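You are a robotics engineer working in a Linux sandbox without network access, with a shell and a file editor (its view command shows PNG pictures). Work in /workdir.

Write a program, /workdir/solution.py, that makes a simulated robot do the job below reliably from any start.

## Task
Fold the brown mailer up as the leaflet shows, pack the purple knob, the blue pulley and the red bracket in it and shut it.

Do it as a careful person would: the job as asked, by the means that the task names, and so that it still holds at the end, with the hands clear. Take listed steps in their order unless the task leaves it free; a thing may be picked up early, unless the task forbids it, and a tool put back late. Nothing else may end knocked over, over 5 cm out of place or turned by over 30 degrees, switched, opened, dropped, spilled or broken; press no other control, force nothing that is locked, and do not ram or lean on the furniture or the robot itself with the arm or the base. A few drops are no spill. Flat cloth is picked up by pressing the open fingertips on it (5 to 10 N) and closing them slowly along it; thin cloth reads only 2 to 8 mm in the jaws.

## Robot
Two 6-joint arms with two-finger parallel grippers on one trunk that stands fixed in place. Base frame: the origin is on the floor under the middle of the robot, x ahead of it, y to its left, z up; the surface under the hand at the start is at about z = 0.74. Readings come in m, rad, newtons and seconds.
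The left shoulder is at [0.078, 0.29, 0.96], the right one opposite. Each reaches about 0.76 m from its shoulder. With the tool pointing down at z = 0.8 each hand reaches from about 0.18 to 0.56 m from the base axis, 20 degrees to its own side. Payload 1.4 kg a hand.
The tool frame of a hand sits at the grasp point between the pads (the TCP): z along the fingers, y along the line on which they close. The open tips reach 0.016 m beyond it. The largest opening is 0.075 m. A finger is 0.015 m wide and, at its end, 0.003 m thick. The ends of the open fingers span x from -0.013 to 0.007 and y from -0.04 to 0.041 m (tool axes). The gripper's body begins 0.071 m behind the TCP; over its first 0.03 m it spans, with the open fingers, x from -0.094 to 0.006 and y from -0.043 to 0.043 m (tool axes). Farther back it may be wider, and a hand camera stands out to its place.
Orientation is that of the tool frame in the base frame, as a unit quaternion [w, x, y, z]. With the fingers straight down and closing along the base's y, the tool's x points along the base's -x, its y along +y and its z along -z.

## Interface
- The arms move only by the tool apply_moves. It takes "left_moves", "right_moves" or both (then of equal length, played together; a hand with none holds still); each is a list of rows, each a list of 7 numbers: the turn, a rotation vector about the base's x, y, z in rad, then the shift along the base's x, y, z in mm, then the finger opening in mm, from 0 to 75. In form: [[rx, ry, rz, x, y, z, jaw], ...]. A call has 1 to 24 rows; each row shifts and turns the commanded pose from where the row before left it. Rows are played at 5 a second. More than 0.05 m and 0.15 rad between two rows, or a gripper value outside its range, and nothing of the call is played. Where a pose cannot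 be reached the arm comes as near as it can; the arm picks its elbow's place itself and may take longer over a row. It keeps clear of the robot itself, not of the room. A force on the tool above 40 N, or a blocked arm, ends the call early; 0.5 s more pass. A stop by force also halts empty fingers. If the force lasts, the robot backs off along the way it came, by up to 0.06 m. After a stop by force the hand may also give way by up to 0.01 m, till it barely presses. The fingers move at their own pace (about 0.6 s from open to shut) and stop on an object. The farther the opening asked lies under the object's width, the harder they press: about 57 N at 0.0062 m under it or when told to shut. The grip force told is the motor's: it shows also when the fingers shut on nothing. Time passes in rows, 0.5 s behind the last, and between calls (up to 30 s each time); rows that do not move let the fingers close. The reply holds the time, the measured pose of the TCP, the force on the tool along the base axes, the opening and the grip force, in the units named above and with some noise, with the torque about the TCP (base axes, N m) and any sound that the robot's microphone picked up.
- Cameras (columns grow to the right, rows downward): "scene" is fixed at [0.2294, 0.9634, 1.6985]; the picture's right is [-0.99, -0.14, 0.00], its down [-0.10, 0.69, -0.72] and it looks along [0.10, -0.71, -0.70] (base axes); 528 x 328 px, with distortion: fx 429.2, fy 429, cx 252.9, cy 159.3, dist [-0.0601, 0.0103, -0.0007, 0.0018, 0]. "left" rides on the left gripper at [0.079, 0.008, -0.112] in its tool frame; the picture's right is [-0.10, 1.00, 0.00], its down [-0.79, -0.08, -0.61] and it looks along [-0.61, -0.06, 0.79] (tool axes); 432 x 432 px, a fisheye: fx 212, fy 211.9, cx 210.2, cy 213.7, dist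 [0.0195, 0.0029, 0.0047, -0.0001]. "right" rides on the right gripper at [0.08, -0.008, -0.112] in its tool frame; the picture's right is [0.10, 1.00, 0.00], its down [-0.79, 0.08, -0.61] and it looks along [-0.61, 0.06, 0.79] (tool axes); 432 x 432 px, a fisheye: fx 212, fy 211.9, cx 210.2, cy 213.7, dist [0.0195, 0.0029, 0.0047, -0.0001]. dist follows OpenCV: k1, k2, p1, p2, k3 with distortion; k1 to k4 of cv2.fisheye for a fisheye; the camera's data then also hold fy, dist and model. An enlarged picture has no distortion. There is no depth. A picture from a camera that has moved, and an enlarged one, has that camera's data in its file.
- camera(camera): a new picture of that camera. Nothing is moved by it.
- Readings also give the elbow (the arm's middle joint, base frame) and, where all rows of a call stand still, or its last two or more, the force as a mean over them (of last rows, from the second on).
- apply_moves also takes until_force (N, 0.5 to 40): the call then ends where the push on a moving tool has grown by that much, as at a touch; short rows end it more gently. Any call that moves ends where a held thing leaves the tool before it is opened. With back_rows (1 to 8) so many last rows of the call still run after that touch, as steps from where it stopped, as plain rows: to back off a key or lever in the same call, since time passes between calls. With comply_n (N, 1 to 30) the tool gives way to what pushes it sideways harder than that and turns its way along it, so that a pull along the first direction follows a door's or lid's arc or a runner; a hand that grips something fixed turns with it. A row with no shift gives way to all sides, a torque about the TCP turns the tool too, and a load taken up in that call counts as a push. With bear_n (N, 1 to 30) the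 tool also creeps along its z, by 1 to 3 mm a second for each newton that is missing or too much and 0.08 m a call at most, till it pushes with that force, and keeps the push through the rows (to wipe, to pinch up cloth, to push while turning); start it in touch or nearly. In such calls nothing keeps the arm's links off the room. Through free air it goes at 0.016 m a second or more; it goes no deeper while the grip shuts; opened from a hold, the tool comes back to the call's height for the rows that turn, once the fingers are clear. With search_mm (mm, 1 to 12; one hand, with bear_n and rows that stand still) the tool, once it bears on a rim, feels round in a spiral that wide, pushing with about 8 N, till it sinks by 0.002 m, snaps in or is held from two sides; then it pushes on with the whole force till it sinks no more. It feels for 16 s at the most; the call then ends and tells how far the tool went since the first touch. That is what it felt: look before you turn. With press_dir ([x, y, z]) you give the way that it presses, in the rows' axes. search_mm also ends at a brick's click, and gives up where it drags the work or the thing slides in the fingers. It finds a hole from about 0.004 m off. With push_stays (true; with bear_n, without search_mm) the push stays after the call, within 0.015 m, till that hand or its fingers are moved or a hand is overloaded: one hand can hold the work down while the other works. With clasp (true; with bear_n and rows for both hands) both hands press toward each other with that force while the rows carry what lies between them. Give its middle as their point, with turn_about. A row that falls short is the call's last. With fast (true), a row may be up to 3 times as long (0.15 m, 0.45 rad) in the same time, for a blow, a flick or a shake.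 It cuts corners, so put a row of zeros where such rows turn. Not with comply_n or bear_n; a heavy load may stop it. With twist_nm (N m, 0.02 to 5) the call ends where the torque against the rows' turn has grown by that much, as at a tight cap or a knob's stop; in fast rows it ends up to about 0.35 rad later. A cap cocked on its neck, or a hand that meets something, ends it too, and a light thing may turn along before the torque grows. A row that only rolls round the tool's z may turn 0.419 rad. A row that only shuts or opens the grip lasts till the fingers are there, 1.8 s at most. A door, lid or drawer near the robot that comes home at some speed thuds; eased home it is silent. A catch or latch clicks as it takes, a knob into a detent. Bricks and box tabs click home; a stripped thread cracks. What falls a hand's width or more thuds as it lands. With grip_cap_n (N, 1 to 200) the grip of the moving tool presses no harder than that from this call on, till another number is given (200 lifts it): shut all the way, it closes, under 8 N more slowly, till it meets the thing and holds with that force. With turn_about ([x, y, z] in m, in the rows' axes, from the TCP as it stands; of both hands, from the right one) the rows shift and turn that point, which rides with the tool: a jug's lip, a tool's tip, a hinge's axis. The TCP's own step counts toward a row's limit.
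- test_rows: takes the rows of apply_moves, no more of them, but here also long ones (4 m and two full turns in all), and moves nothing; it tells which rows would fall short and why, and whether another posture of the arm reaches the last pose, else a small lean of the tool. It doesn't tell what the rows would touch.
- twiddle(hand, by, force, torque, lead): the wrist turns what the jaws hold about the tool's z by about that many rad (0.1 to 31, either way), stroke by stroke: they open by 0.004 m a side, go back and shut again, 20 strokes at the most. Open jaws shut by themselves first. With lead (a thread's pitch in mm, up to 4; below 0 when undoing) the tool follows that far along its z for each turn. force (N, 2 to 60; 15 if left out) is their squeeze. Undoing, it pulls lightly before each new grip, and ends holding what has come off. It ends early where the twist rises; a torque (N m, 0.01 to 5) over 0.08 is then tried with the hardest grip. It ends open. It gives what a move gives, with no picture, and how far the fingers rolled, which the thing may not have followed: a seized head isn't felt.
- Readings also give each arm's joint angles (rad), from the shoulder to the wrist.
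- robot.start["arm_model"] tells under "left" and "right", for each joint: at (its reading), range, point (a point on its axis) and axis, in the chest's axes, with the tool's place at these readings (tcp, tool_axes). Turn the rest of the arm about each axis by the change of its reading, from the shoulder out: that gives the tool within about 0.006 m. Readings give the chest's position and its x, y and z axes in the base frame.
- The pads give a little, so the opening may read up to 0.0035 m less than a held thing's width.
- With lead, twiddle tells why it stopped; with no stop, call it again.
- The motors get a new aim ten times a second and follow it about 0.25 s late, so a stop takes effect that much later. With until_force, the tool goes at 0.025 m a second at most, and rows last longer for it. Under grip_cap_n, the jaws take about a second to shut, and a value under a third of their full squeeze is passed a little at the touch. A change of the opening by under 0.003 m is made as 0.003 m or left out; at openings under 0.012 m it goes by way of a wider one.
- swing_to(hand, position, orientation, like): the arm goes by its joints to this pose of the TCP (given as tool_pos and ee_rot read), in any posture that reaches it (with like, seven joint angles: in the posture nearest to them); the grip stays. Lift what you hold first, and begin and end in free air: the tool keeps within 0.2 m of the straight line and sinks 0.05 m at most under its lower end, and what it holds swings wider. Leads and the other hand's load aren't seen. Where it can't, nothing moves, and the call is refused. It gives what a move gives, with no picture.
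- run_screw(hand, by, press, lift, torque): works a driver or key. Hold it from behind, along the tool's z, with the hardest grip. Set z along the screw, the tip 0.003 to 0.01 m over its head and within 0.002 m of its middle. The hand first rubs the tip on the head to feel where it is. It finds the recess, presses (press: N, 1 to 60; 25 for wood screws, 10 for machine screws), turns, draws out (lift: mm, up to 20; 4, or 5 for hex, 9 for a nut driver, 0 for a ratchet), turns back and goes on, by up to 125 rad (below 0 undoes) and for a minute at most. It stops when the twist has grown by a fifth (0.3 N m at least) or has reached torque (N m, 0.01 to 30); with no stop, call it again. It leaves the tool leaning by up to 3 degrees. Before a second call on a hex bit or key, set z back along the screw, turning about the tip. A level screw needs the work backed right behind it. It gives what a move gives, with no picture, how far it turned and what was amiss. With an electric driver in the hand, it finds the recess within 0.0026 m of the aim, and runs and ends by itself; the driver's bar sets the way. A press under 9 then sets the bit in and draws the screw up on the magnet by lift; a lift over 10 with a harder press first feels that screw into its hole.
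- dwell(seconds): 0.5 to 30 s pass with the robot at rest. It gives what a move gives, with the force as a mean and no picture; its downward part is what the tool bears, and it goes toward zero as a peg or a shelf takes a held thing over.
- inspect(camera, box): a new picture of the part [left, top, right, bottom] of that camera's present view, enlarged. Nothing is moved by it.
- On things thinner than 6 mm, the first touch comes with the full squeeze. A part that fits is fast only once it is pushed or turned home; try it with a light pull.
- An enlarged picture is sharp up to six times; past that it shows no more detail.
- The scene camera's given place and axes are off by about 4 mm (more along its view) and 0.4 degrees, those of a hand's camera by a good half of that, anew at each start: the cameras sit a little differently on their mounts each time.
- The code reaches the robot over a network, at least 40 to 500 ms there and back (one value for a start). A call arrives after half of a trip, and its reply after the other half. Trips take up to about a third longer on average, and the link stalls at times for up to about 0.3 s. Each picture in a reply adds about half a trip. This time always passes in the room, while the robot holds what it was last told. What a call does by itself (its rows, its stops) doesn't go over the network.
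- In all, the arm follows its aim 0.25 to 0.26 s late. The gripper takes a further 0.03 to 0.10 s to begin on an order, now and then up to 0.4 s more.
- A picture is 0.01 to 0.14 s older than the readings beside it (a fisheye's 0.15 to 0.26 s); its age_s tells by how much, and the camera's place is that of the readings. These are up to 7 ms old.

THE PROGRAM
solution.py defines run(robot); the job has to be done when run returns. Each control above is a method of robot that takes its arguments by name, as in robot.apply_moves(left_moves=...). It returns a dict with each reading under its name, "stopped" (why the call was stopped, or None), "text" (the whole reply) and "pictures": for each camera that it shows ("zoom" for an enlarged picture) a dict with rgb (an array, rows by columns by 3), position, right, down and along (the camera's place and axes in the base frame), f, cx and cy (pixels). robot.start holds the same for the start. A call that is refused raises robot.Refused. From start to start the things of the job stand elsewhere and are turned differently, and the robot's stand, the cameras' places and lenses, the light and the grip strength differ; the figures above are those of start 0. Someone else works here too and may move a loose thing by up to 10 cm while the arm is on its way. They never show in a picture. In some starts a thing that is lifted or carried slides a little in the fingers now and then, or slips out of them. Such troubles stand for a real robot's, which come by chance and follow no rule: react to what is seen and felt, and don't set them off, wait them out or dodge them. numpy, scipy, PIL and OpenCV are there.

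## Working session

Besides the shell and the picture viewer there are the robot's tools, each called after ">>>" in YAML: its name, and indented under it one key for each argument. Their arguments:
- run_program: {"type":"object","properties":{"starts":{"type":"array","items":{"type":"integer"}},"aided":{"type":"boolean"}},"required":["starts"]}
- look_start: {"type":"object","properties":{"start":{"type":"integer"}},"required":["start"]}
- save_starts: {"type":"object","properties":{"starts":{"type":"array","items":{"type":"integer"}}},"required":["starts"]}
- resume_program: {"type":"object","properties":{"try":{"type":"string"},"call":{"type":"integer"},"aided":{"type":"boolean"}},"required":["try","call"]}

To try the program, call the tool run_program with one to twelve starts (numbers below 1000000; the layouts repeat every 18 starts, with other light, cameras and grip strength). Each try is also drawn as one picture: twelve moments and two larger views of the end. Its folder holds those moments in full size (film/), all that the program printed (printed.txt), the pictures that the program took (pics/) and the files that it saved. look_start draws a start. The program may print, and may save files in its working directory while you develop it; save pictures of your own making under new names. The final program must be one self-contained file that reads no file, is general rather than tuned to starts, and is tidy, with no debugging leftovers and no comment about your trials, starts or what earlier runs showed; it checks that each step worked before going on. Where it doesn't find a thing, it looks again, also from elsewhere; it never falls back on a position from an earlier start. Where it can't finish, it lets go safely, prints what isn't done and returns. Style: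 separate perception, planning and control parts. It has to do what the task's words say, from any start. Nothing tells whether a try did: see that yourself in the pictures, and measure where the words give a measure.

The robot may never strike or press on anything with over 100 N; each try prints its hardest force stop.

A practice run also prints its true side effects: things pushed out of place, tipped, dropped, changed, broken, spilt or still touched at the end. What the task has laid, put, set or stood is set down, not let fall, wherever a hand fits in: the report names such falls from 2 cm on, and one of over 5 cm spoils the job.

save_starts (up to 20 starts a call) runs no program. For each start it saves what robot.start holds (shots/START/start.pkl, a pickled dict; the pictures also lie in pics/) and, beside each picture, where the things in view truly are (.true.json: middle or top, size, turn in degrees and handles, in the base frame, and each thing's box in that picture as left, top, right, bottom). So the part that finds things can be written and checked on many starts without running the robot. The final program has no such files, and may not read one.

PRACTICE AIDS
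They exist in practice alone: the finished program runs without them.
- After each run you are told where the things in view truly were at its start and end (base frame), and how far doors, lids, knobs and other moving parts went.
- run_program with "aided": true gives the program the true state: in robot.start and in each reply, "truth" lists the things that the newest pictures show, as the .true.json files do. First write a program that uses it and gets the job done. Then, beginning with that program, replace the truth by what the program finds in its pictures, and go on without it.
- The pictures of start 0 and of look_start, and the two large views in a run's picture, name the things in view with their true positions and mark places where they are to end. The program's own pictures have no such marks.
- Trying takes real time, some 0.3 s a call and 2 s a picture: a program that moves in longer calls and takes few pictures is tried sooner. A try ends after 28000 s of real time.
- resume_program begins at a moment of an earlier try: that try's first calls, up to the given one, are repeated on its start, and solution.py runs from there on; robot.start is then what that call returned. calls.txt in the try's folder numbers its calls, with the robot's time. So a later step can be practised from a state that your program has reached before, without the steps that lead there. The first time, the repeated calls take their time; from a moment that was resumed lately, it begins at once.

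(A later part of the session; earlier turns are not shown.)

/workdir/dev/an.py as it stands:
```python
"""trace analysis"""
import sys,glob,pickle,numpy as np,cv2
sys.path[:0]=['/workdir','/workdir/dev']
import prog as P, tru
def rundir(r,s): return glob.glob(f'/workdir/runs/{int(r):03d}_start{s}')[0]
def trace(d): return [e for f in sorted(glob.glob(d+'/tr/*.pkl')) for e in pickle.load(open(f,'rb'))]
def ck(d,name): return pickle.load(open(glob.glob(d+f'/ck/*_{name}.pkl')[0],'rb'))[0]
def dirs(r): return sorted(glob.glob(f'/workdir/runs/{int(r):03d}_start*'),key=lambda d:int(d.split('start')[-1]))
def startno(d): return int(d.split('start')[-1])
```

View /workdir/view/a.png

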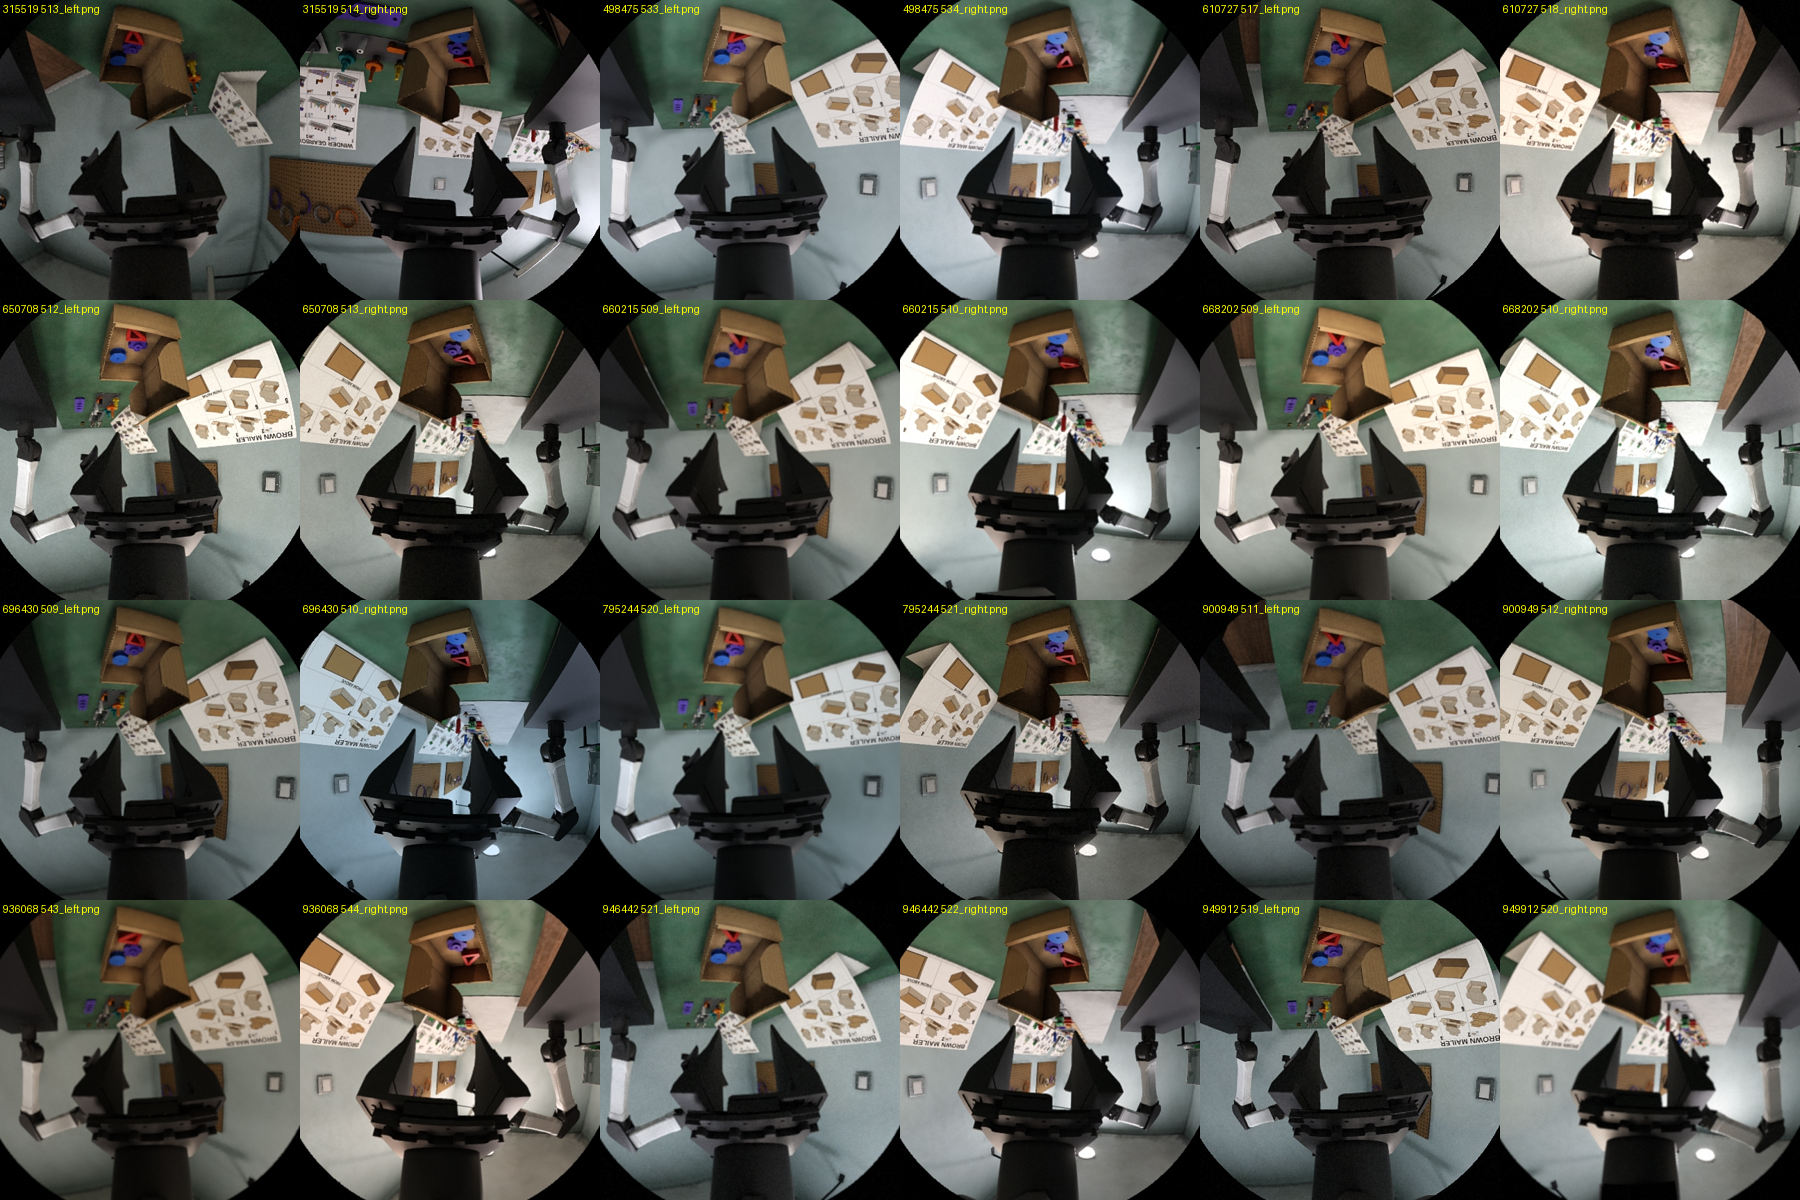

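View /workdir/view/b.png

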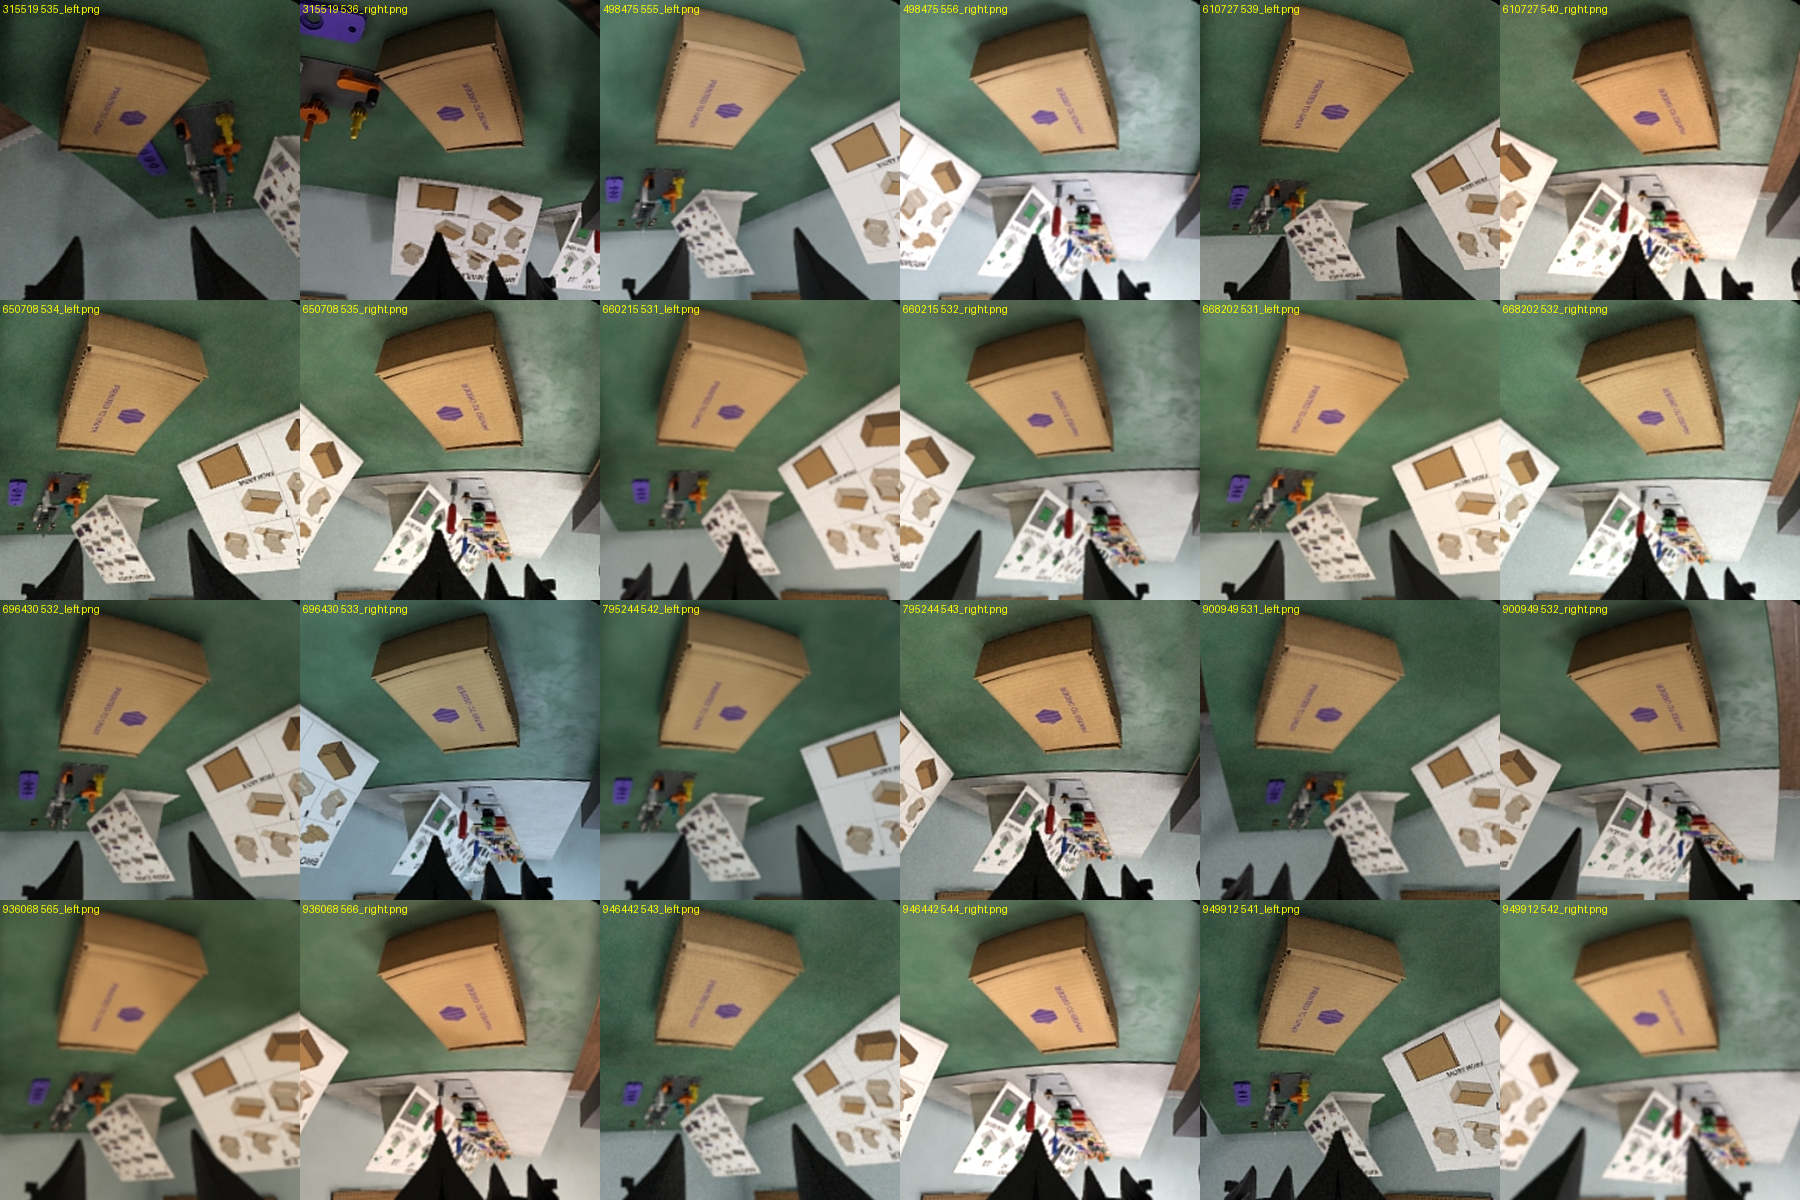

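```bash
cd /workdir && cat src/4_control.py && sed -n 1,212p src/6_bench.py
```

```text
# ======================================================================================
# Control
# ======================================================================================

NO_PUSH = (0.0, 0.0, 0.0)
ROWS_PER_CALL = 24
FULL_GRIP = 200

# What a hand grips, the opening that it read and, for a part, the tool's height while it stands on the table.
Hold = namedtuple("Hold", "thing width height")
# The joints at an aim, the way in which they last turned and how far beyond them they are sent.
Order = namedtuple("Order", "joints travel lead jaw")


def down(force):
    return np.array([0.0, 0.0, -force])


@dataclass(frozen=True)
class Aim:
    """A true pose of the tool, its opening, the force that its tip exerts and the mm per row on the way there."""
    pose: np.ndarray
    jaw: float = 0.0
    push: np.ndarray = field(default_factory=lambda: np.zeros(3))
    step: float = 30.0

    def but(self, **changes):
        return replace(self, **changes)

    def eased(self):
        return replace(self, push=np.zeros(3))

    def backed_off(self, distance, step=25):
        return Aim(self.pose @ shift(z=-distance), self.jaw, step=step)

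    def rows_to(self, goal):
        needs = (np.linalg.norm(goal.pose[:3, 3] - self.pose[:3, 3]) / goal.step,
                 np.linalg.norm(turn_between(self.pose, goal.pose)) / 0.11,
                 np.linalg.norm(goal.push - self.push) / 6, abs(goal.jaw - self.jaw) / 25)
        return max(1, int(np.ceil(max(needs))))

    def towards(self, goal, share):
        return Aim(blend(self.pose, goal.pose, share), self.jaw + share * (goal.jaw - self.jaw),
                   self.push + share * (goal.push - self.push), goal.step)


def read_pose(reply, name):
    w, *axis = reply[name + "_ee_rot"]
    turn = unit(axis) * 2 * np.arctan2(np.linalg.norm(axis), w)
    return make_pose(rotation(turn), 1000 * np.array(reply[name + "_tool_pos"]))


class Hand:
    """One arm's readings and aims. Its joints are springs with friction, so the order lies beyond the aim."""

    STIFFNESS = np.array([80, 80, 80, 10, 10, 10.0])
    FRICTION_LAG = np.radians([0.35, 0.8, 0.8, 0.6, 0.45, 0.45])
    LONGEST_LEAD = 115.0  # beyond this the robot takes the arm to be blocked

    def __init__(self, name, start):
        self.name = name
        self.side = 1 if name == "left" else -1
        self.kinematics = Kinematics(start["arm_model"][name], 1000 * np.array(start["chest position"]))
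        self.arm = Arm(self.kinematics, inverse(read_pose(start, name)) @ given_pose(start["pictures"][name]))
        self.gains = grey_gains(start["pictures"][name])
        self.hold = None
        self.astray = False
        self.read(start)
        self.commanded = self.read_pose
        self.rest_here(self.width)

    def own(self, panel):
        """The name of this hand's panel of a pair."""
        return panel if self.side > 0 else panel + "_r"

    def own_folds(self, **angles):
        return {self.own(crease): angle for crease, angle in angles.items()}

    def read(self, reply):
        self.read_pose = read_pose(reply, self.name)
        self.joints = self.kinematics.solve(self.read_pose, np.array(reply[self.name + "_joint angles"])[Kinematics.JOINTS])[0]
        self.width = 1000 * reply[self.name + "_grip_width"]

    def rest_here(self, jaw):
        self.aim = Aim(self.tool(), min(jaw, 75.0))
        self.order = Order(self.joints, np.zeros(6), np.zeros(6), self.aim.jaw)

    def fall_short(self, ordered, distance, angle):
        """The robot's command has stayed this far behind the ordered pose; the rest of the gap to the reading is the lead."""
        gaps = np.linalg.norm([(self.read_pose - ordered)[:3, 3], turn_between(ordered, self.read_pose)], axis=1)
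        share = np.max((distance, angle) / np.maximum(gaps, (1, 0.01)))
        self.commanded, self.astray = blend(ordered, self.read_pose, min(share, 1)), True

    def tool(self):
        return self.arm.tool(self.joints)

    def tip_error(self):
        return transform(self.tool(), [0, 0, TIP]) - transform(self.aim.pose, [0, 0, TIP])

    def is_off_aim(self):
        """Whether the fingertips are caught, or have missed what they were to push on."""
        return np.linalg.norm(self.tip_error()) > 16

    def learn(self, camera_pose):
        misses = self.arm.learn(self.joints, camera_pose)
        self.aim = self.aim.but(pose=self.arm.tool(self.order.joints))
        return misses

    def orders(self, path):
        joints = settled = self.order.joints
        travel, orders = self.order.travel, []
        for aim in path:
            joints, miss, _ = self.arm.solve(aim.pose, joints)
            if miss > (3 if aim.step < 30 else 30):
                raise Setback(f"the {self.name} arm cannot reach its aim")
            turning = np.abs(joints - settled) > np.radians(0.12)
            travel = np.where(turning, np.sign(joints - settled), 0.8 * travel)
            settled = np.where(turning, joints, settled)
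            jacobian = self.kinematics.tip_jacobian(joints)
            spring = aim.push @ jacobian / 1000 / self.STIFFNESS
            spring *= min(1, self.LONGEST_LEAD / max(np.linalg.norm(jacobian @ spring), 1))
            orders.append(Order(joints, travel, self.FRICTION_LAG * travel + spring, aim.jaw))
        return orders

    def command(self, order):
        return self.kinematics.forward(np.clip(order.joints + order.lead, *self.kinematics.limits.T))

    def rows(self, orders, clipped=True):
        """The rows that give these orders, and the commanded pose after each."""
        rows, poses, now = [], [], self.commanded
        for order in orders:
            pose = self.command(order)
            turn, step = turn_between(now, pose), pose[:3, 3] - now[:3, 3]
            share = 1 / max(1, np.linalg.norm(turn) / 0.148, np.linalg.norm(step) / 49.5) if clipped else 1
            now = make_pose(rotation(share * turn) @ now[:3, :3], now[:3, 3] + share * step)
            rows.append([float(number) for number in (*(share * turn), *(share * step), np.clip(order.jaw, 0, 75))])
            poses.append(now)
        return rows, poses


class Driver:
    """Plays aims on the robot and takes its pictures."""

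    def __init__(self, robot):
        self.robot = robot
        self.hands = (Hand("left", robot.start), Hand("right", robot.start))
        self.grip = FULL_GRIP
        self.clicks = 0
        self.progress = 0.0  # the share of the last move that was played

    def move(self, aims, wait=0, grip=FULL_GRIP):
        """Leads each hand through its list of aims; lists of equal length keep in step. Then waits some rows.

        A lighter grip holds only for the hands that have aims.
        """
        paths = self._paths(aims, wait)
        length, done, restarts, self.progress = len(next(iter(paths.values()))), 0, 0, 0.0
        orders = {hand: hand.orders(paths[hand]) if hand in paths else [hand.order] * length
                  for hand in (self.hands if grip == FULL_GRIP else paths)}
        while done < length:
            done, stop = self._play(orders, done, grip)
            self.progress = done / length
            for hand, sequence in orders.items():
                hand.order = sequence[done - 1]
            for hand, path in paths.items():
                hand.aim = path[done - 1]
            if stop:
                self._after_stop(stop, restarts)
                restarts += 1
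                done = min(done, length - 1)
            self._check_holds()

    def is_clear(self, hand, aims):
        """Whether the robot finds this way within its reach and clear of its own body."""
        try:
            orders = hand.orders(self._paths({hand: aims}, 0)[hand])
        except Setback:
            return False
        stride = -(-len(orders) // ROWS_PER_CALL)
        rows = hand.rows(orders[::-stride][::-1], clipped=False)[0]
        return "fall short" not in self.robot.test_rows(**{hand.name + "_moves": rows})["text"]

    def dwell(self, seconds):
        self._read(self.robot.dwell(seconds=seconds))
        self._check_holds()

    def restate(self, hand):
        """After a stop the robot's command is known only roughly; a swing to it, in free air, sets it exactly."""
        turn = rotation_vector(hand.commanded)
        angle = np.linalg.norm(turn)
        self._read(self.robot.swing_to(hand=hand.name, position=(hand.commanded[:3, 3] / 1000).tolist(),
                                       orientation=np.r_[np.cos(angle / 2), np.sin(angle / 2) * unit(turn)].tolist(),
                                       like=np.insert(hand.joints, 2, 0).tolist()))
        hand.astray = False

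    def picture(self, hand):
        """A picture from a hand's camera, at the camera's true pose."""
        return Picture(self.robot.camera(camera=hand.name)["pictures"][hand.name], hand.arm.camera(hand.joints), hand.gains)

    def scene_picture(self):
        return Picture(self.robot.camera(camera="scene")["pictures"]["scene"])

    @staticmethod
    def _paths(aims, wait):
        counts = {hand: [start.rows_to(goal) for start, goal in zip([hand.aim] + goals, goals)]
                  for hand, goals in aims.items()}
        if len({len(goals) for goals in aims.values()}) == 1:
            counts = dict.fromkeys(aims, np.max(list(counts.values()), 0))
        paths = {hand: [start.towards(goal, (row + 1) / count)
                        for start, goal, count in zip([hand.aim] + goals, goals, counts[hand]) for row in range(count)]
                 for hand, goals in aims.items()}
        length = max(map(len, paths.values())) + wait
        return {hand: path + path[-1:] * (length - len(path)) for hand, path in paths.items()}

    def _plan(self, orders, start):
        """Each hand's rows and poses for one call. Where the leads would seem to be out of reach, the pushes are eased."""
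        for _ in range(5):
            plans = {hand: hand.rows(sequence[start:start + ROWS_PER_CALL]) for hand, sequence in orders.items()}
            moves = {hand.name + "_moves": rows for hand, (rows, _) in plans.items()}
            verdict = self.robot.test_rows(**moves)["text"]
            shortfall = re.search(r"fall short: rows? (\d+)", verdict)
            if not shortfall:
                break
            first = start + max(int(shortfall.group(1)) - 2, 0)
            for sequence in orders.values():
                sequence[first:] = [order._replace(lead=0.75 * order.lead) for order in sequence[first:]]
        if "would meet" in verdict:
            self._give_up("an arm would meet the robot or the other arm")
        return moves, {hand: poses for hand, (_, poses) in plans.items()}

    def _play(self, orders, start, grip):
        """Plays one call; returns how many of the orders are done, and why the call ended early if it did."""
        moves, poses = self._plan(orders, start)
        reply = self.robot.apply_moves(**moves, **({} if grip == self.grip else {"grip_cap_n": grip}))
        self.grip = grip
        self._read(reply)
        stop = reply["stopped"] or "; ".join(re.findall(r"\w+ hand out of reach.*", reply["text"]))
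        row = re.search(r"row (\d+)", stop)
        played = int(row.group(1)) if row else len(next(iter(poses.values())))
        for hand in self.hands:
            shortfall = re.search(hand.name + r" hand out of reach.*?short by ([\d.]+) m and ([\d.]+) rad", stop)
            if shortfall:
                hand.fall_short(poses[hand][played - 1], 1000 * float(shortfall[1]), float(shortfall[2]))
            elif reply["stopped"] or hand.name + " hand out of reach" in stop:
                hand.commanded, hand.astray = hand.read_pose, True
            elif hand in poses:
                hand.commanded = poses[hand][played - 1]
        return start + played, stop

    def _read(self, reply):
        for hand in self.hands:
            hand.read(reply)
        self.clicks += str(reply.get("heard", "")).count("click")

    def _after_stop(self, stop, restarts):
        """A move goes on after a row that fell short, and after card has sprung away from closing jaws."""
        if restarts >= 4 or not re.search("out of reach|left the tool", stop):
            self._give_up(stop)

    def _give_up(self, reason):
        for hand in self.hands:
            hand.rest_here(hand.aim.jaw)
        raise Setback(reason)

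    def _check_holds(self):
        for hand in self.hands:
            if hand.hold and hand.width < hand.hold.width / 2:
                hand.hold = None
                raise Setback(f"the {hand.name} hand lost its hold")


# ======================================================================================
# The bench: looking and moving with a belief of where things are
# ======================================================================================

LOOKOUT = viewing((-110, 260, 260), (20, 0, 80))
PAST_WING = viewing((-120, 50, 300), (30, 75, 90))
ONE_CARD = (1.3, 4.0)
DOUBLE_WALL = (6.5, 10.5)
A_PART = (12, 49)


class Bench:
    """The robot at its work, and what it believes of the mailer and the parts."""

    def __init__(self, robot):
        self.driver = Driver(robot)
        self.hands = self.driver.hands
        self.box = Box(on_table(325, 50))
        self.parts = {}
        self.mat = TableMap()
        self.unsure, self.settled, self.farthest = set(), set(), {}

    def other(self, hand):
        return self.hands[hand.side > 0]

    def reach(self, hand):
        return Reach(hand, self.box.pose)

    def move(self, aims, wait=0, pose=None, grip=FULL_GRIP, **folds):
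        """Moves the hands; the mailer is expected to take this pose and these folds."""
        self.unsure.update(folds)
        try:
            self.driver.move(aims, wait, grip)
        except Setback:
            if pose is not None:
                self.expect(blend(self.box.pose, pose, self.driver.progress))
            raise
        self.expect(pose, **folds)

    def expect(self, pose=None, **folds):
        self.box = Box(self.box.pose if pose is None else pose, {**self.box.folds, **folds})
        self.unsure.update(folds)
        self.farthest.update({crease: max(angle, self.farthest.get(crease, 0)) for crease, angle in folds.items()})

    def settle(self, **folds):
        """These creases are locked and need no more looking at."""
        self.expect(**folds)
        self.settled.update(folds)

    def confirm_hold(self, hand, thing, widths):
        if not widths[0] < hand.width < widths[1]:
            raise Setback(f"the {hand.name} hand missed the {thing}: it closed to {hand.width:.1f} mm")
        hand.hold = Hold(thing, hand.width, hand.tool()[2, 3] if thing in self.parts else None)

    def release(self, hand, jaw=30, distance=60):
        hand.hold = None
        opened = hand.aim.eased().but(jaw=jaw)
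        self.move({hand: [hand.aim.eased(), opened, opened, opened.backed_off(distance)]})

    def withdraw(self):
        """Lowers what the hands hold to the table, lets go and draws both hands back."""
        def drop(hand):
            if hand.hold is None:
                return 0
            if hand.hold.height:
                return hand.aim.pose[2, 3] - hand.hold.height
            return min(transform(self.box.pose, (u, 0, 0))[2] for u in (-BACK_U, BACK_U)) - TABLE

        def way_out(hand):
            back = hand.aim.backed_off(70)
            return back if self.driver.is_clear(hand, [back]) else back.but(pose=shift(z=70) @ hand.aim.pose)

        lowered = {hand: Aim(shift(z=-max(0, drop(hand))) @ hand.aim.pose, hand.aim.jaw, step=10) for hand in self.hands}
        opened = {hand: aim.but(jaw=np.clip(hand.width + 12, 30, 75)) for hand, aim in lowered.items()}
        holders = [hand for hand in self.hands if hand.hold]
        for hand in holders:
            hand.hold = None
        for group in ([hand for hand in self.hands if hand not in holders], holders):
            if group:
                self.move({hand: [lowered[hand], opened[hand]] for hand in group}, wait=1)
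                self.move({hand: [way_out(hand)] for hand in group})

    def come_forward(self, hand):
        """A hand that is behind the raised lid goes round its wing."""
        reach = Reach(hand, laid_flat(self.box.pose))
        u, v, z = reach.local(hand.aim.pose)[:3, 3]
        if u > 30 and self.box["back"] > 25:
            aside = reach.beside(hand.aim, (0, max(0, 270 - v), max(0, 150 - z)))
            self.move({hand: [aside, reach.beside(beside_box(hand, self.box.pose, aside.jaw), (0, 25, 45))]})

    def take_stock(self):
        """With no hand on it, the card may have sprung back by over a third, and slid."""
        loose = [crease for crease in self.farthest if crease not in self.settled]
        self.expect(**{crease: min(self.box[crease], 90) for crease in loose})
        sprung = self.box.folded(**{crease: min(self.box[crease], max(0.62 * (self.farthest[crease] - 11), 0)) for crease in loose})
        for hand in self.hands:
            self.come_forward(hand)
        self.look_out(self.hands, others=[sprung, sprung.placed(sprung.pose @ shift(x=22))])

    def look(self, hands, spread=ON_TABLE, others=()):
        """Takes pictures from where these hands are and fits the mailer to them, from the belief and from other guesses."""
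        pictures = [self.driver.picture(hand) for hand in hands]
        guesses = [box.placed(laid_flat(box.pose)) if spread == ON_TABLE else box for box in (self.box, *others)]
        held = {"front" for hand in self.hands if hand.hold and hand.hold.thing == "front wall"}
        creases = [crease for crease in PANELS if crease in self.box.folds and crease not in self.settled | held]
        sighting = max((refit_box(pictures, guess, spread, creases, [crease for crease in creases if crease in self.unsure])
                        for guess in guesses), key=merit_of)
        if not convincing(sighting):
            raise Setback("the mailer is not to be made out")
        self.box, self.unsure = sighting.box, set()
        if spread == ON_TABLE:
            self.box = self.box.placed(laid_flat(self.box.pose))

    def look_out(self, hands, view=LOOKOUT, others=()):
        """Looks at the mailer from above its sides."""
        self.move({hand: [Reach(hand, within_reach(self.box.pose)).pose(view, hand.aim.jaw, step=40)] for hand in hands}, wait=1)
        for hand in hands:
            if hand.astray or np.linalg.norm(hand.tip_error()) > 8:
                self.driver.restate(hand)
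        self.look(hands, others=others)


class Survey:
    """Finds the flat mailer and the parts, and calibrates both arms on the mailer's outline."""

    # The TCP's place over the mailer and the tool's attitude.
    VIEWS = (((20, 120, 120), (-10, 0, 25)), ((10, 135, 110), (-90, -10, 0)), ((30, 135, 130), (-60, -8, 44)),
             ((20, 120, 130), (-30, 8, 0)), ((50, 130, 135), (0, -25, 6)), ((20, 170, 160), (80, 0, 45)))
    FIRST_REACHES = (28, 24, 20, 16, 11, 7, 5, 3, 3)

    def __init__(self, bench):
        self.bench = bench
        self.pictures = []

    def calibrate(self):
        bench, driver = self.bench, self.bench.driver
        self.find_blank()
        centre = self.centre_of_views()
        for hand in bench.hands:
            hand.arm.sightings.clear()
        self.pictures, misses = [], {}
        bench.move({hand: [Reach(hand, centre).pose(make_pose(TOOL_DOWN, (0, 170, 210)), 75, step=40)] for hand in bench.hands})
        for place, angles in self.VIEWS:
            view = make_pose(attitude(*angles), place)
            bench.move({hand: [Reach(hand, centre).pose(view, 75, step=40)] for hand in bench.hands}, wait=2)
            for hand in bench.hands:
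                picture = driver.picture(hand)
                seen = self.sight_blank(picture, (60, 60, 16))
                if seen:
                    picture.pose = bench.box.pose @ inverse(seen.pose) @ picture.pose
                    misses[hand] = hand.learn(picture.pose)
                    self.pictures.append(picture)
        for hand in bench.hands:
            if len(misses.get(hand, [])) > 4 and misses[hand].max() > 6:
                misses[hand] = hand.arm.forget_worst()
            if len(misses.get(hand, [])) < 4 or misses[hand].max() > 6:
                raise Setback("the pictures of the flat mailer disagree")
        for picture in self.pictures:
            bench.mat.mark_bare_mat(picture)
        for polygon in OUTLINE.polygons(bench.box):
            bench.mat.mark_hull(polygon, grow=1)

    def centre_of_views(self):
        """Where both arms will work, as far as the mailer is still seen well from there."""
        middle = self.bench.box.pose[:2, 3] + (30, 0)
        offset = np.clip(middle, (330, -60), (405, 100)) - middle
        return on_table(*middle + offset / max(1, np.linalg.norm(offset) / 90))

    def sight_blank(self, picture, spans):
        """The flat mailer where a hand's picture shows it, or None."""
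        for searched in (False, True):
            guess = search_box([picture], self.bench.box, spans, (30, 30, 16)) if searched else self.bench.box
            sighting = fit_box([picture], guess, UNCALIBRATED, reaches=self.FIRST_REACHES)
            if sighting.hits >= 75 and sighting.agreement >= 0.72:
                return sighting.box
        return None

    def find_blank(self):
        """The scene camera places the mailer best, where a hand's camera bears it out."""
        bench, spans = self.bench, (150, 300, 48)
        bench.box = Box(on_table(325, 50))
        scene = bench.driver.scene_picture()
        from_scene = fit_box([scene], search_box([scene], bench.box, spans, (30, 30, 16)), reaches=(12, 8, 5, 3, 3))
        from_hand = next(filter(None, (self.sight_blank(bench.driver.picture(hand), spans) for hand in bench.hands)), None)
        if convincing(from_scene) and (not from_hand or np.linalg.norm((from_hand.pose - from_scene.box.pose)[:3, 3]) < 70):
            bench.box = Box(laid_flat(from_scene.box.pose))
        elif from_hand:
            bench.box = Box(laid_flat(from_hand.pose))
        else:
            raise Setback("the flat mailer is not in sight")

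    def find_parts(self):
        for part in PARTS:
            pose = find_part(self.pictures, part, SEVERAL_SIGHTINGS)
            self.bench.parts[part.name] = self.search_part(part) if pose is None else pose
            self.bench.mat.mark_hull(transform(self.bench.parts[part.name], part.hull), grow=2)

    def search_part(self, part):
        """Looks over the table from one place after another."""
        bench, pictures = self.bench, []
        for hand in bench.hands:
            bench.come_forward(hand)
        for x, y, yaw in ((330, 230, 0), (330, 330, 40), (300, 200, -50), (260, 330, 70)):
            bench.move({hand: [Reach(hand, on_table(0, 0)).pose(make_pose(attitude(yaw), (x, y, 250)), 75, step=40)]
                        for hand in bench.hands})
            pictures += [bench.driver.picture(hand) for hand in bench.hands]
            pose = find_part(pictures, part, SEVERAL_SIGHTINGS)
            if pose is not None:
                return pose
        raise Setback(f"the {part.name} is not in sight")
```

```bash
cd /workdir && ls runs/093_start498475 runs/093_start498475/film; grep -n -i "stop\|limit" runs/093_start498475/calls.txt | cut -c1-300 | head; sed -n 1,75p runs/093_start498475/calls.txt | cut -c1-200
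```

```text
runs/093_start498475:
calls.txt
film
film.png
pics
printed.txt
solution.py

runs/093_start498475/film:
00_0s.png
01_31s.png
02_55s.png
03_93s.png
04_118s.png
05_174s.png
06_225s.png
07_312s.png
08_390s.png
09_545s.png
10_636s.png
11_746s.png
1 0.1 s camera
2 0.7 s camera
3 1.0 s test_rows
4 2.2 s apply_moves
5 2.4 s test_rows
6 4.4 s apply_moves
7 4.6 s camera
8 4.8 s camera
9 5.2 s test_rows
10 9.3 s apply_moves
11 9.4 s camera
12 9.7 s camera
13 10.1 s test_rows
14 12.9 s apply_moves
15 13.0 s camera
16 13.4 s camera
17 13.8 s test_rows
18 16.8 s apply_moves
19 16.9 s camera
20 17.2 s camera
21 17.6 s test_rows
22 20.2 s apply_moves
23 20.3 s camera
24 20.7 s camera
25 21.0 s test_rows
26 25.3 s apply_moves
27 25.4 s camera
28 25.8 s camera
29 27.2 s test_rows
30 31.1 s apply_moves
31 31.2 s test_rows
32 31.4 s test_rows
33 34.2 s apply_moves
34 34.4 s camera
35 34.6 s test_rows
36 36.8 s apply_moves
37 37.0 s test_rows
38 39.4 s apply_moves
39 39.6 s test_rows
40 40.8 s apply_moves
41 41.1 s test_rows
42 41.2 s test_rows
43 43.3 s apply_moves
44 43.4 s test_rows
45 45.6 s apply_moves
46 45.8 s test_rows
47 49.3 s apply_moves
48 49.4 s camera
49 49.7 s test_rows
50 49.8 s test_rows
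51 52.3 s apply_moves
52 52.4 s camera
53 52.6 s test_rows
54 54.9 s apply_moves
55 55.0 s test_rows
56 57.5 s apply_moves
57 57.6 s test_rows
58 58.9 s apply_moves
59 59.3 s test_rows
60 59.5 s test_rows
61 63.5 s apply_moves
62 63.7 s test_rows
63 65.9 s apply_moves
64 66.0 s test_rows
65 69.3 s apply_moves
66 69.4 s camera
67 69.8 s test_rows
68 70.0 s test_rows
69 75.5 s apply_moves
70 75.6 s test_rows
71 77.8 s apply_moves
72 78.0 s camera
73 78.2 s test_rows
74 80.5 s apply_moves
75 80.6 s test_rows
```

View /workdir/runs/093_start498475/film.png

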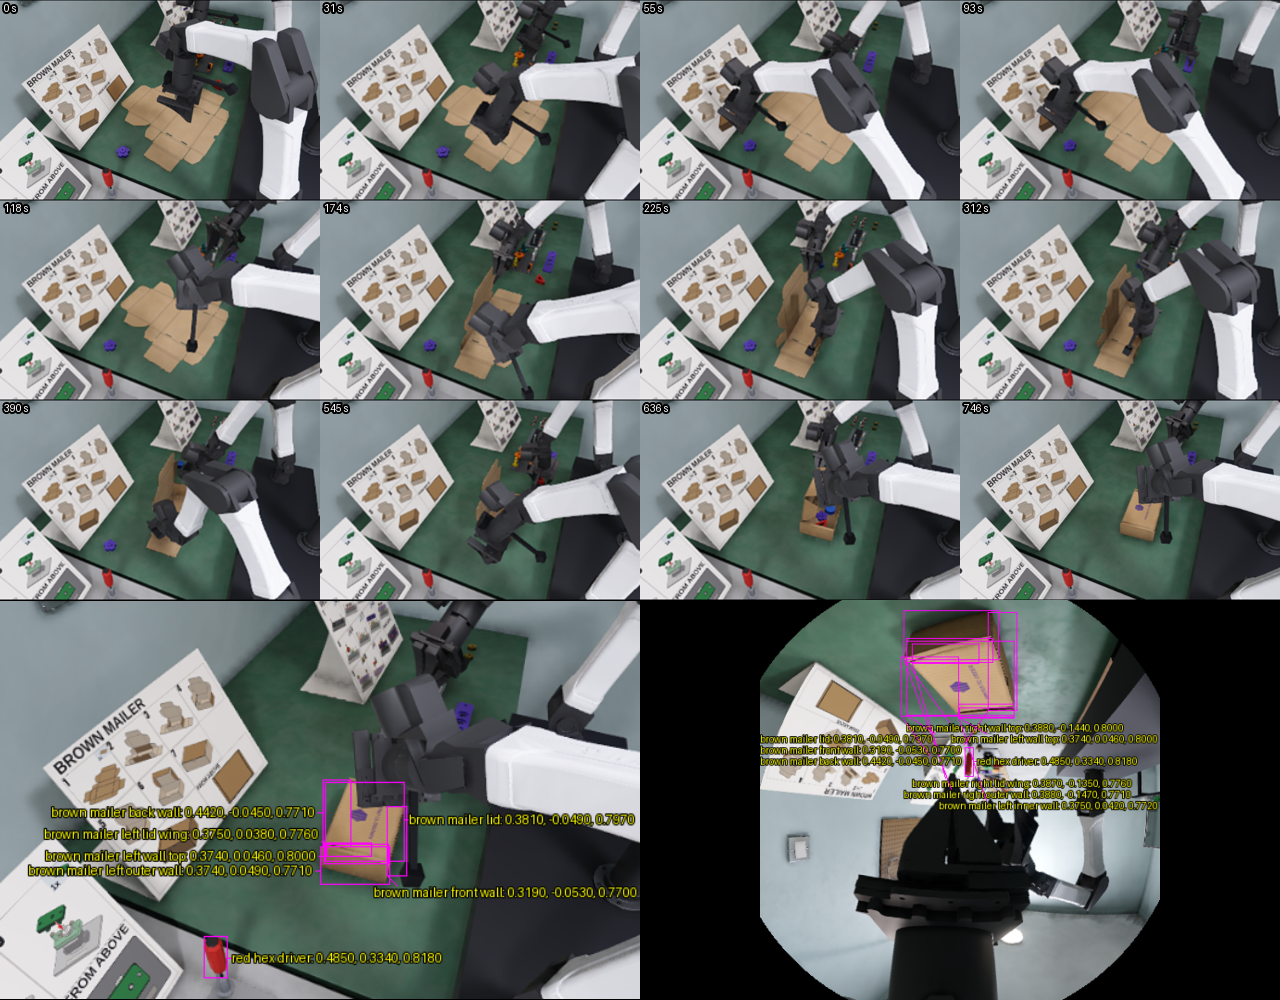

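```bash
cd /workdir && sed -n 75,150p runs/093_start498475/calls.txt | grep -v test_rows | tr '\n' ';'; echo; cat dev/har.py; cat dev/pt.py; cat src/9_job.py
```

```text
76 83.1 s apply_moves;78 84.4 s apply_moves;81 86.7 s apply_moves;83 89.2 s apply_moves;85 92.8 s apply_moves;86 93.0 s camera;88 97.5 s apply_moves;89 97.7 s camera;90 97.9 s camera;92 101.4 s apply_moves;94 106.0 s apply_moves;96 110.2 s apply_moves;98 112.2 s apply_moves;102 113.9 s apply_moves;104 117.5 s apply_moves;105 118.4 s swing_to;106 119.2 s swing_to;107 119.4 s camera;108 119.6 s camera;110 124.5 s apply_moves;111 124.6 s camera;112 125.0 s camera;114 128.6 s apply_moves;116 134.2 s apply_moves;118 135.6 s apply_moves;120 141.2 s apply_moves;122 142.4 s apply_moves;124 147.0 s apply_moves;125 155.6 s dwell;127 158.2 s apply_moves;129 160.6 s apply_moves;131 163.8 s apply_moves;132 164.0 s camera;134 168.3 s apply_moves;136 170.7 s apply_moves;138 174.1 s apply_moves;140 176.5 s apply_moves;142 179.5 s apply_moves;144 181.6 s apply_moves;146 183.8 s apply_moves;148 186.0 s apply_moves;150 188.2 s apply_moves;
"""dev harness: runs prog.py's Job with a trace and checkpoints"""
import sys,os,pickle,time,traceback,numpy as np
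sys.path[:0]=['/workdir','/workdir/dev']
import prog as P
TRACE=[]; S=dict(calls=0,t=0,chunk=0,truth=None,reply=None)
class Spy:
    def __init__(s,robot): s._r=robot; s.start=robot.start; s.Refused=robot.Refused
    def __getattr__(s,name):
        f=getattr(s._r,name)
        def call(**kw):
            S['calls']+=1; n=S['calls']
            if n<=S.get('upto',0):
                name0,kw0,r=pickle.load(open(f"{S['from']}/rec/{n:04d}.pkl",'rb'))
                assert name0==name,(n,name0,name)
                for k in kw:
                    if k.endswith('_moves') and name=='apply_moves' and (np.shape(kw[k])!=np.shape(kw0.get(k)) or np.abs(np.subtract(kw[k],kw0[k])).max()>0.3): print('replay differs at',n,where())
                kw=kw0
                if isinstance(r,str): record(n,name,kw,r); raise s.Refused(r)
            else:
                try: r=f(**kw)
                except s.Refused as e: record(n,name,kw,str(e)); note(name,'REFUSED',e); raise
            record(n,name,kw,r)
            if 't' in r: S['t']=r['t']; S['reply']=r
            if 'truth' in r: S['truth']=r['truth']
            if name=='camera': TRACE.append(dict(kind='raw',call=S['calls'],camera=kw['camera'],data=r['pictures'][kw['camera']],truth=r.get('truth')))
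            if name!='camera' and (r.get('stopped') or r.get('heard') or 'fall short' in r['text']):
                note(name,'stop',r.get('stopped'),'heard',r.get('heard'),r['text'][:400] if name=='test_rows' else '')
            return r
        return call
def record(n,name,kw,r):
    os.makedirs('rec',exist_ok=True)
    pickle.dump((name,kw,r if name=='camera' or isinstance(r,str) else {k:v for k,v in r.items() if k!='pictures'}),open(f'rec/{n:04d}.pkl','wb'))
def where():
    f=sys._getframe(2)
    while f.f_code.co_name in('move','bend','release','look_out','look','_look','_move'): f=f.f_back
    return f'{f.f_code.co_name}:{f.f_lineno}'
def note(*a): TRACE.append(dict(kind='note',call=S['calls'],t=S['t'],text=' '.join(map(str,a))))
def snap(kind,tag,b,**kw):
    r=S['reply'] or {}
    TRACE.append(dict(kind=kind,tag=tag,call=S['calls'],t=S['t'],cpu=time.process_time(),box=(b.box.pose,dict(b.box.folds)),parts=dict(b.parts),truth=S['truth'],
        hands={h.name:dict(tool=h.tool(),aim=h.aim.pose,jaw=h.aim.jaw,push=h.aim.push,width=h.width,hold=h.hold and h.hold.thing,joints=h.joints,camera=h.arm.camera(h.joints),force=r.get(h.name+'_wrist_force')) for h in b.hands},**kw))
_move0,_look0=P.Bench.move,P.Bench.look
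def _move(b,aims,*a,**k):
    tag=where()
    try: _move0(b,aims,*a,**k)
    finally: snap('move',tag,b,moved=[h.name for h in aims])
def _look(b,hands,*a,**k):
    tag=where(); guess=(b.box.pose,dict(b.box.folds))
    try: return _look0(b,hands,*a,**k)
    finally: snap('look',tag,b,guess=guess,eyes=[h.name for h in hands],fit=S.pop('fit',None))
_refit0=P.refit_box
def _refit(*a,**k):
    s=_refit0(*a,**k); f=(s.hits,s.agreement,a[2],{k:12 if k in a[4] else 5 for k in a[3]}); S['fit']=max(f,S.get('fit',f),key=lambda t:t[0]*t[1]); return s
P.Bench.move,P.Bench.look,P.refit_box=_move,_look,_refit
def flush():
    if TRACE: os.makedirs('tr',exist_ok=True); pickle.dump(TRACE,open(f"tr/{S['calls']:04d}.pkl",'wb')); TRACE.clear()
def checkpoint(job,name):
    d=job.bench.driver; r=d.robot; d.robot=None; os.makedirs('ck',exist_ok=True)
    pickle.dump((job,S['calls']),open(f"ck/{S['calls']:04d}_{name}.pkl",'wb')); d.robot=r; flush()
def go(robot,ck=None,until=None,fix=None,attempts=None,at=None):
    """at=(RUN,START,CALL): replay from the last checkpoint before CALL with recorded replies, then go on live"""
    spy=Spy(robot)
    import glob,shutil
    if at:
        d=glob.glob(f'/workdir/runs/{at[0]:03d}_*start{at[1]}')[0]; S['from']=d; S['upto']=at[2]
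        c=max(x for x in glob.glob(d+'/ck/*.pkl') if int(os.path.basename(x)[:4])<=at[2]); ck=c[len('/workdir/runs/'):]
        os.makedirs('ck',exist_ok=True); shutil.copy(c,'ck/')
    if ck:
        job,S['calls']=pickle.load(open(glob.glob(f'/workdir/runs/{ck}*')[0],'rb')); job.bench.driver.robot=spy
        if fix: fix(job)
    else: job=P.Job(spy)
    if attempts: P.Job.ATTEMPTS=attempts
    attempt0,recover0=P.Job.attempt,P.Job.recover
    class Halt(Exception): pass
    def attempt(self,name,step):
        ok=attempt0(self,name,step); note('STEP',name,ok); snap('step',name,self.bench)
        if ok:
            self.done+=1; checkpoint(self,step.__name__); self.done-=1
        if step.__name__==until: raise Halt
        return ok
    def recover(self):
        note('SETBACK',repr(sys.exc_info()[1])); flush(); return recover0(self)
    P.Job.attempt,P.Job.recover=attempt,recover
    try: job.run()
    except Halt: pass
    except Exception: note('CRASH',traceback.format_exc()); print(traceback.format_exc()[-500:])
    finally: flush(); print('t',S['t'],'calls',S['calls'],'cpu',round(time.process_time()))
"""print a trace: pt.py RUN START [from_call] [to_call] [creases,comma]"""
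import sys,numpy as np
sys.path.insert(0,'/workdir/dev')
import an,tru; P=an.P
SHORT={'front':'F','back':'B','lid':'L','tuck':'T','wing':'w','wing_r':'wR','outer':'o','outer_r':'oR','top':'t','top_r':'tR','inner':'i','inner_r':'iR','front_ear':'fe','front_ear_r':'feR','back_ear':'be','back_ear_r':'beR'}
def truths(d,tr=None):
    """yield (entry, merged truth, true box)"""
    merged={}
    for e in (tr or an.trace(d)):
        tb=None
        if e.get('truth'):
            fresh={t['name']:t for t in e['truth']}; merged={**merged,**fresh}
            if e['kind']!='raw' and 'brown mailer' in merged:
                try: tb=tru.true_box(P,merged,fresh)
                except Exception as x: tb=None
        yield e,merged,tb
def show(d,a=0,b=9999,only=None):
    last={}
    for e,m,tb in truths(d):
        if not a<=e['call']<=b: continue
        if e['kind']=='note': print('   #',e['call'],e['text'][:230]); continue
        if e['kind']=='raw': continue
        bel=P.Box(*e['box']); s=f"{e['call']} {e['t']:.0f}s {'LOOK ' if e['kind']=='look' else ''}{e['tag']}"
        if tb is not None:
            s+=f" T({tb.pose[0,3]:.0f},{tb.pose[1,3]:.0f},{P.heading(tb.pose):.0f}) d[{tru.fmt(tru.diff(P,tb,bel))}]"
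            for k in SHORT:
                v=tb[k]
                if (only and SHORT[k] in only) or abs(v-last.get(k,0))>2.5 or (e['kind']=='look' and abs(v-bel[k])>5):
                    s+=f" {SHORT[k]}{v:.0f}"+(f"/{bel[k]:.0f}" if abs(v-bel[k])>3 else ''); last[k]=v
        if e['kind']=='look' and e['fit']: s+=f" fit {e['fit'][0]} {e['fit'][1]:.2f}"
        if e['kind']=='move':
            for n,h in e['hands'].items():
                if n in e['moved'] or h['hold']:
                    er=P.transform(h['tool'],[0,0,16])-P.transform(h['aim'],[0,0,16]); rot=np.degrees(np.linalg.norm(P.turn_between(h['tool'],h['aim'])))
                    s+=f" |{n[0].upper()} e{tru.fmt(bel.pose[:3,:3].T@er)} r{rot:.0f} w{h['width']:.1f}"
        print(s)
if __name__=='__main__':
    A=sys.argv; show(an.rundir(A[1],A[2]),int(A[3]) if len(A)>3 else 0,int(A[4]) if len(A)>4 else 9999,A[5].split(',') if len(A)>5 else None)
# ======================================================================================
# The job
# ======================================================================================


class Job:
    """Does the steps in their order and tries a step again after a setback."""

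    ATTEMPTS = 4

    def __init__(self, robot):
        self.bench = Bench(robot)
        self.layout = self.porter = self.long_walls = self.side_walls = self.lid = None
        self.done = 0

    def steps(self):
        return [("finding the mailer and the parts", self.survey), ("making room", self.make_room),
                ("folding the back wall", self.back_wall), ("folding the front wall", self.front_wall),
                ("folding the first side", self.first_side), ("folding the second side", self.second_side),
                ("packing the parts", self.pack), ("shutting the lid", self.shut)]

    def survey(self):
        survey = Survey(self.bench)
        survey.calibrate()
        survey.find_parts()

    def plan(self):
        bench = self.bench
        self.layout = Layout(bench.hands, bench.mat, bench.box.pose)
        self.porter = Porter(bench, self.layout)
        self.long_walls = LongWalls(bench, self.layout.leader, self.layout.first)
        self.side_walls = (FirstSideWall(bench, self.layout.leader, self.layout.first),
                           SecondSideWall(bench, self.layout.follower, self.layout.second))
        self.lid = Lid(bench, self.layout.leader)

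    def make_room(self):
        bench = self.bench
        if self.porter:
            self.porter.find_dropped()
        self.plan()
        bench.move({hand: [Reach(hand, self.layout.packing).tip((-30, 230, 150), attitude(0, -20), step=40)] for hand in bench.hands})
        self.porter.clear_the_way()

    def back_wall(self):
        if self.bench.box["back"] < 25 and not near(self.bench.box.pose, self.layout.start, 25, 10):
            self.make_room()
        self.long_walls.bring_to_place()
        self.long_walls.crease_back()

    def front_wall(self):
        self.long_walls.fold_front()

    def first_side(self):
        self.side_walls[0].fold()
        self.bench.settle(front=90, back=89)
        self.bench.settled.remove("lid")

    def second_side(self):
        self.side_walls[1].fold()

    def set_straight(self):
        """Slides the box to where it is packed and shut, unless it stands there."""
        bench, hand = self.bench, self.layout.leader
        if hand.hold or not near(bench.box.pose, self.layout.packing, 25, 7):
            slide_by_wall(bench, hand, self.layout.packing)
            bench.release(hand)

    def pack(self):
        self.set_straight()
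        self.bench.look_out(self.bench.hands)
        self.porter.pack_all()

    def shut(self):
        if all(self.bench.box[flap] < 25 for flap in ("lid", "tuck", "wing", "wing_r")):
            self.set_straight()
        self.lid.close()

    def recover(self):
        """Sets down what is held, takes both hands out of the way and looks at the mailer anew."""
        try:
            self.bench.withdraw()
            if self.done:
                self.bench.take_stock()
        except Exception as trouble:
            print(f"While recovering: {trouble}")

    def attempt(self, name, step):
        """Whatever ends a step early, a setback, a refused call or a failed computation, the hands let go safely."""
        for _ in range(self.ATTEMPTS):
            try:
                step()
                return True
            except Exception as trouble:
                print(f"While {name}: {trouble}")
                self.recover()
        return False

    def run(self):
        steps = self.steps()
        while self.done < len(steps) and self.attempt(*steps[self.done]):
            self.done += 1
        if self.done < len(steps):
            print("Not done:", "; ".join(name for name, _ in steps[self.done:]))


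def run(robot):
    Job(robot).run()
```

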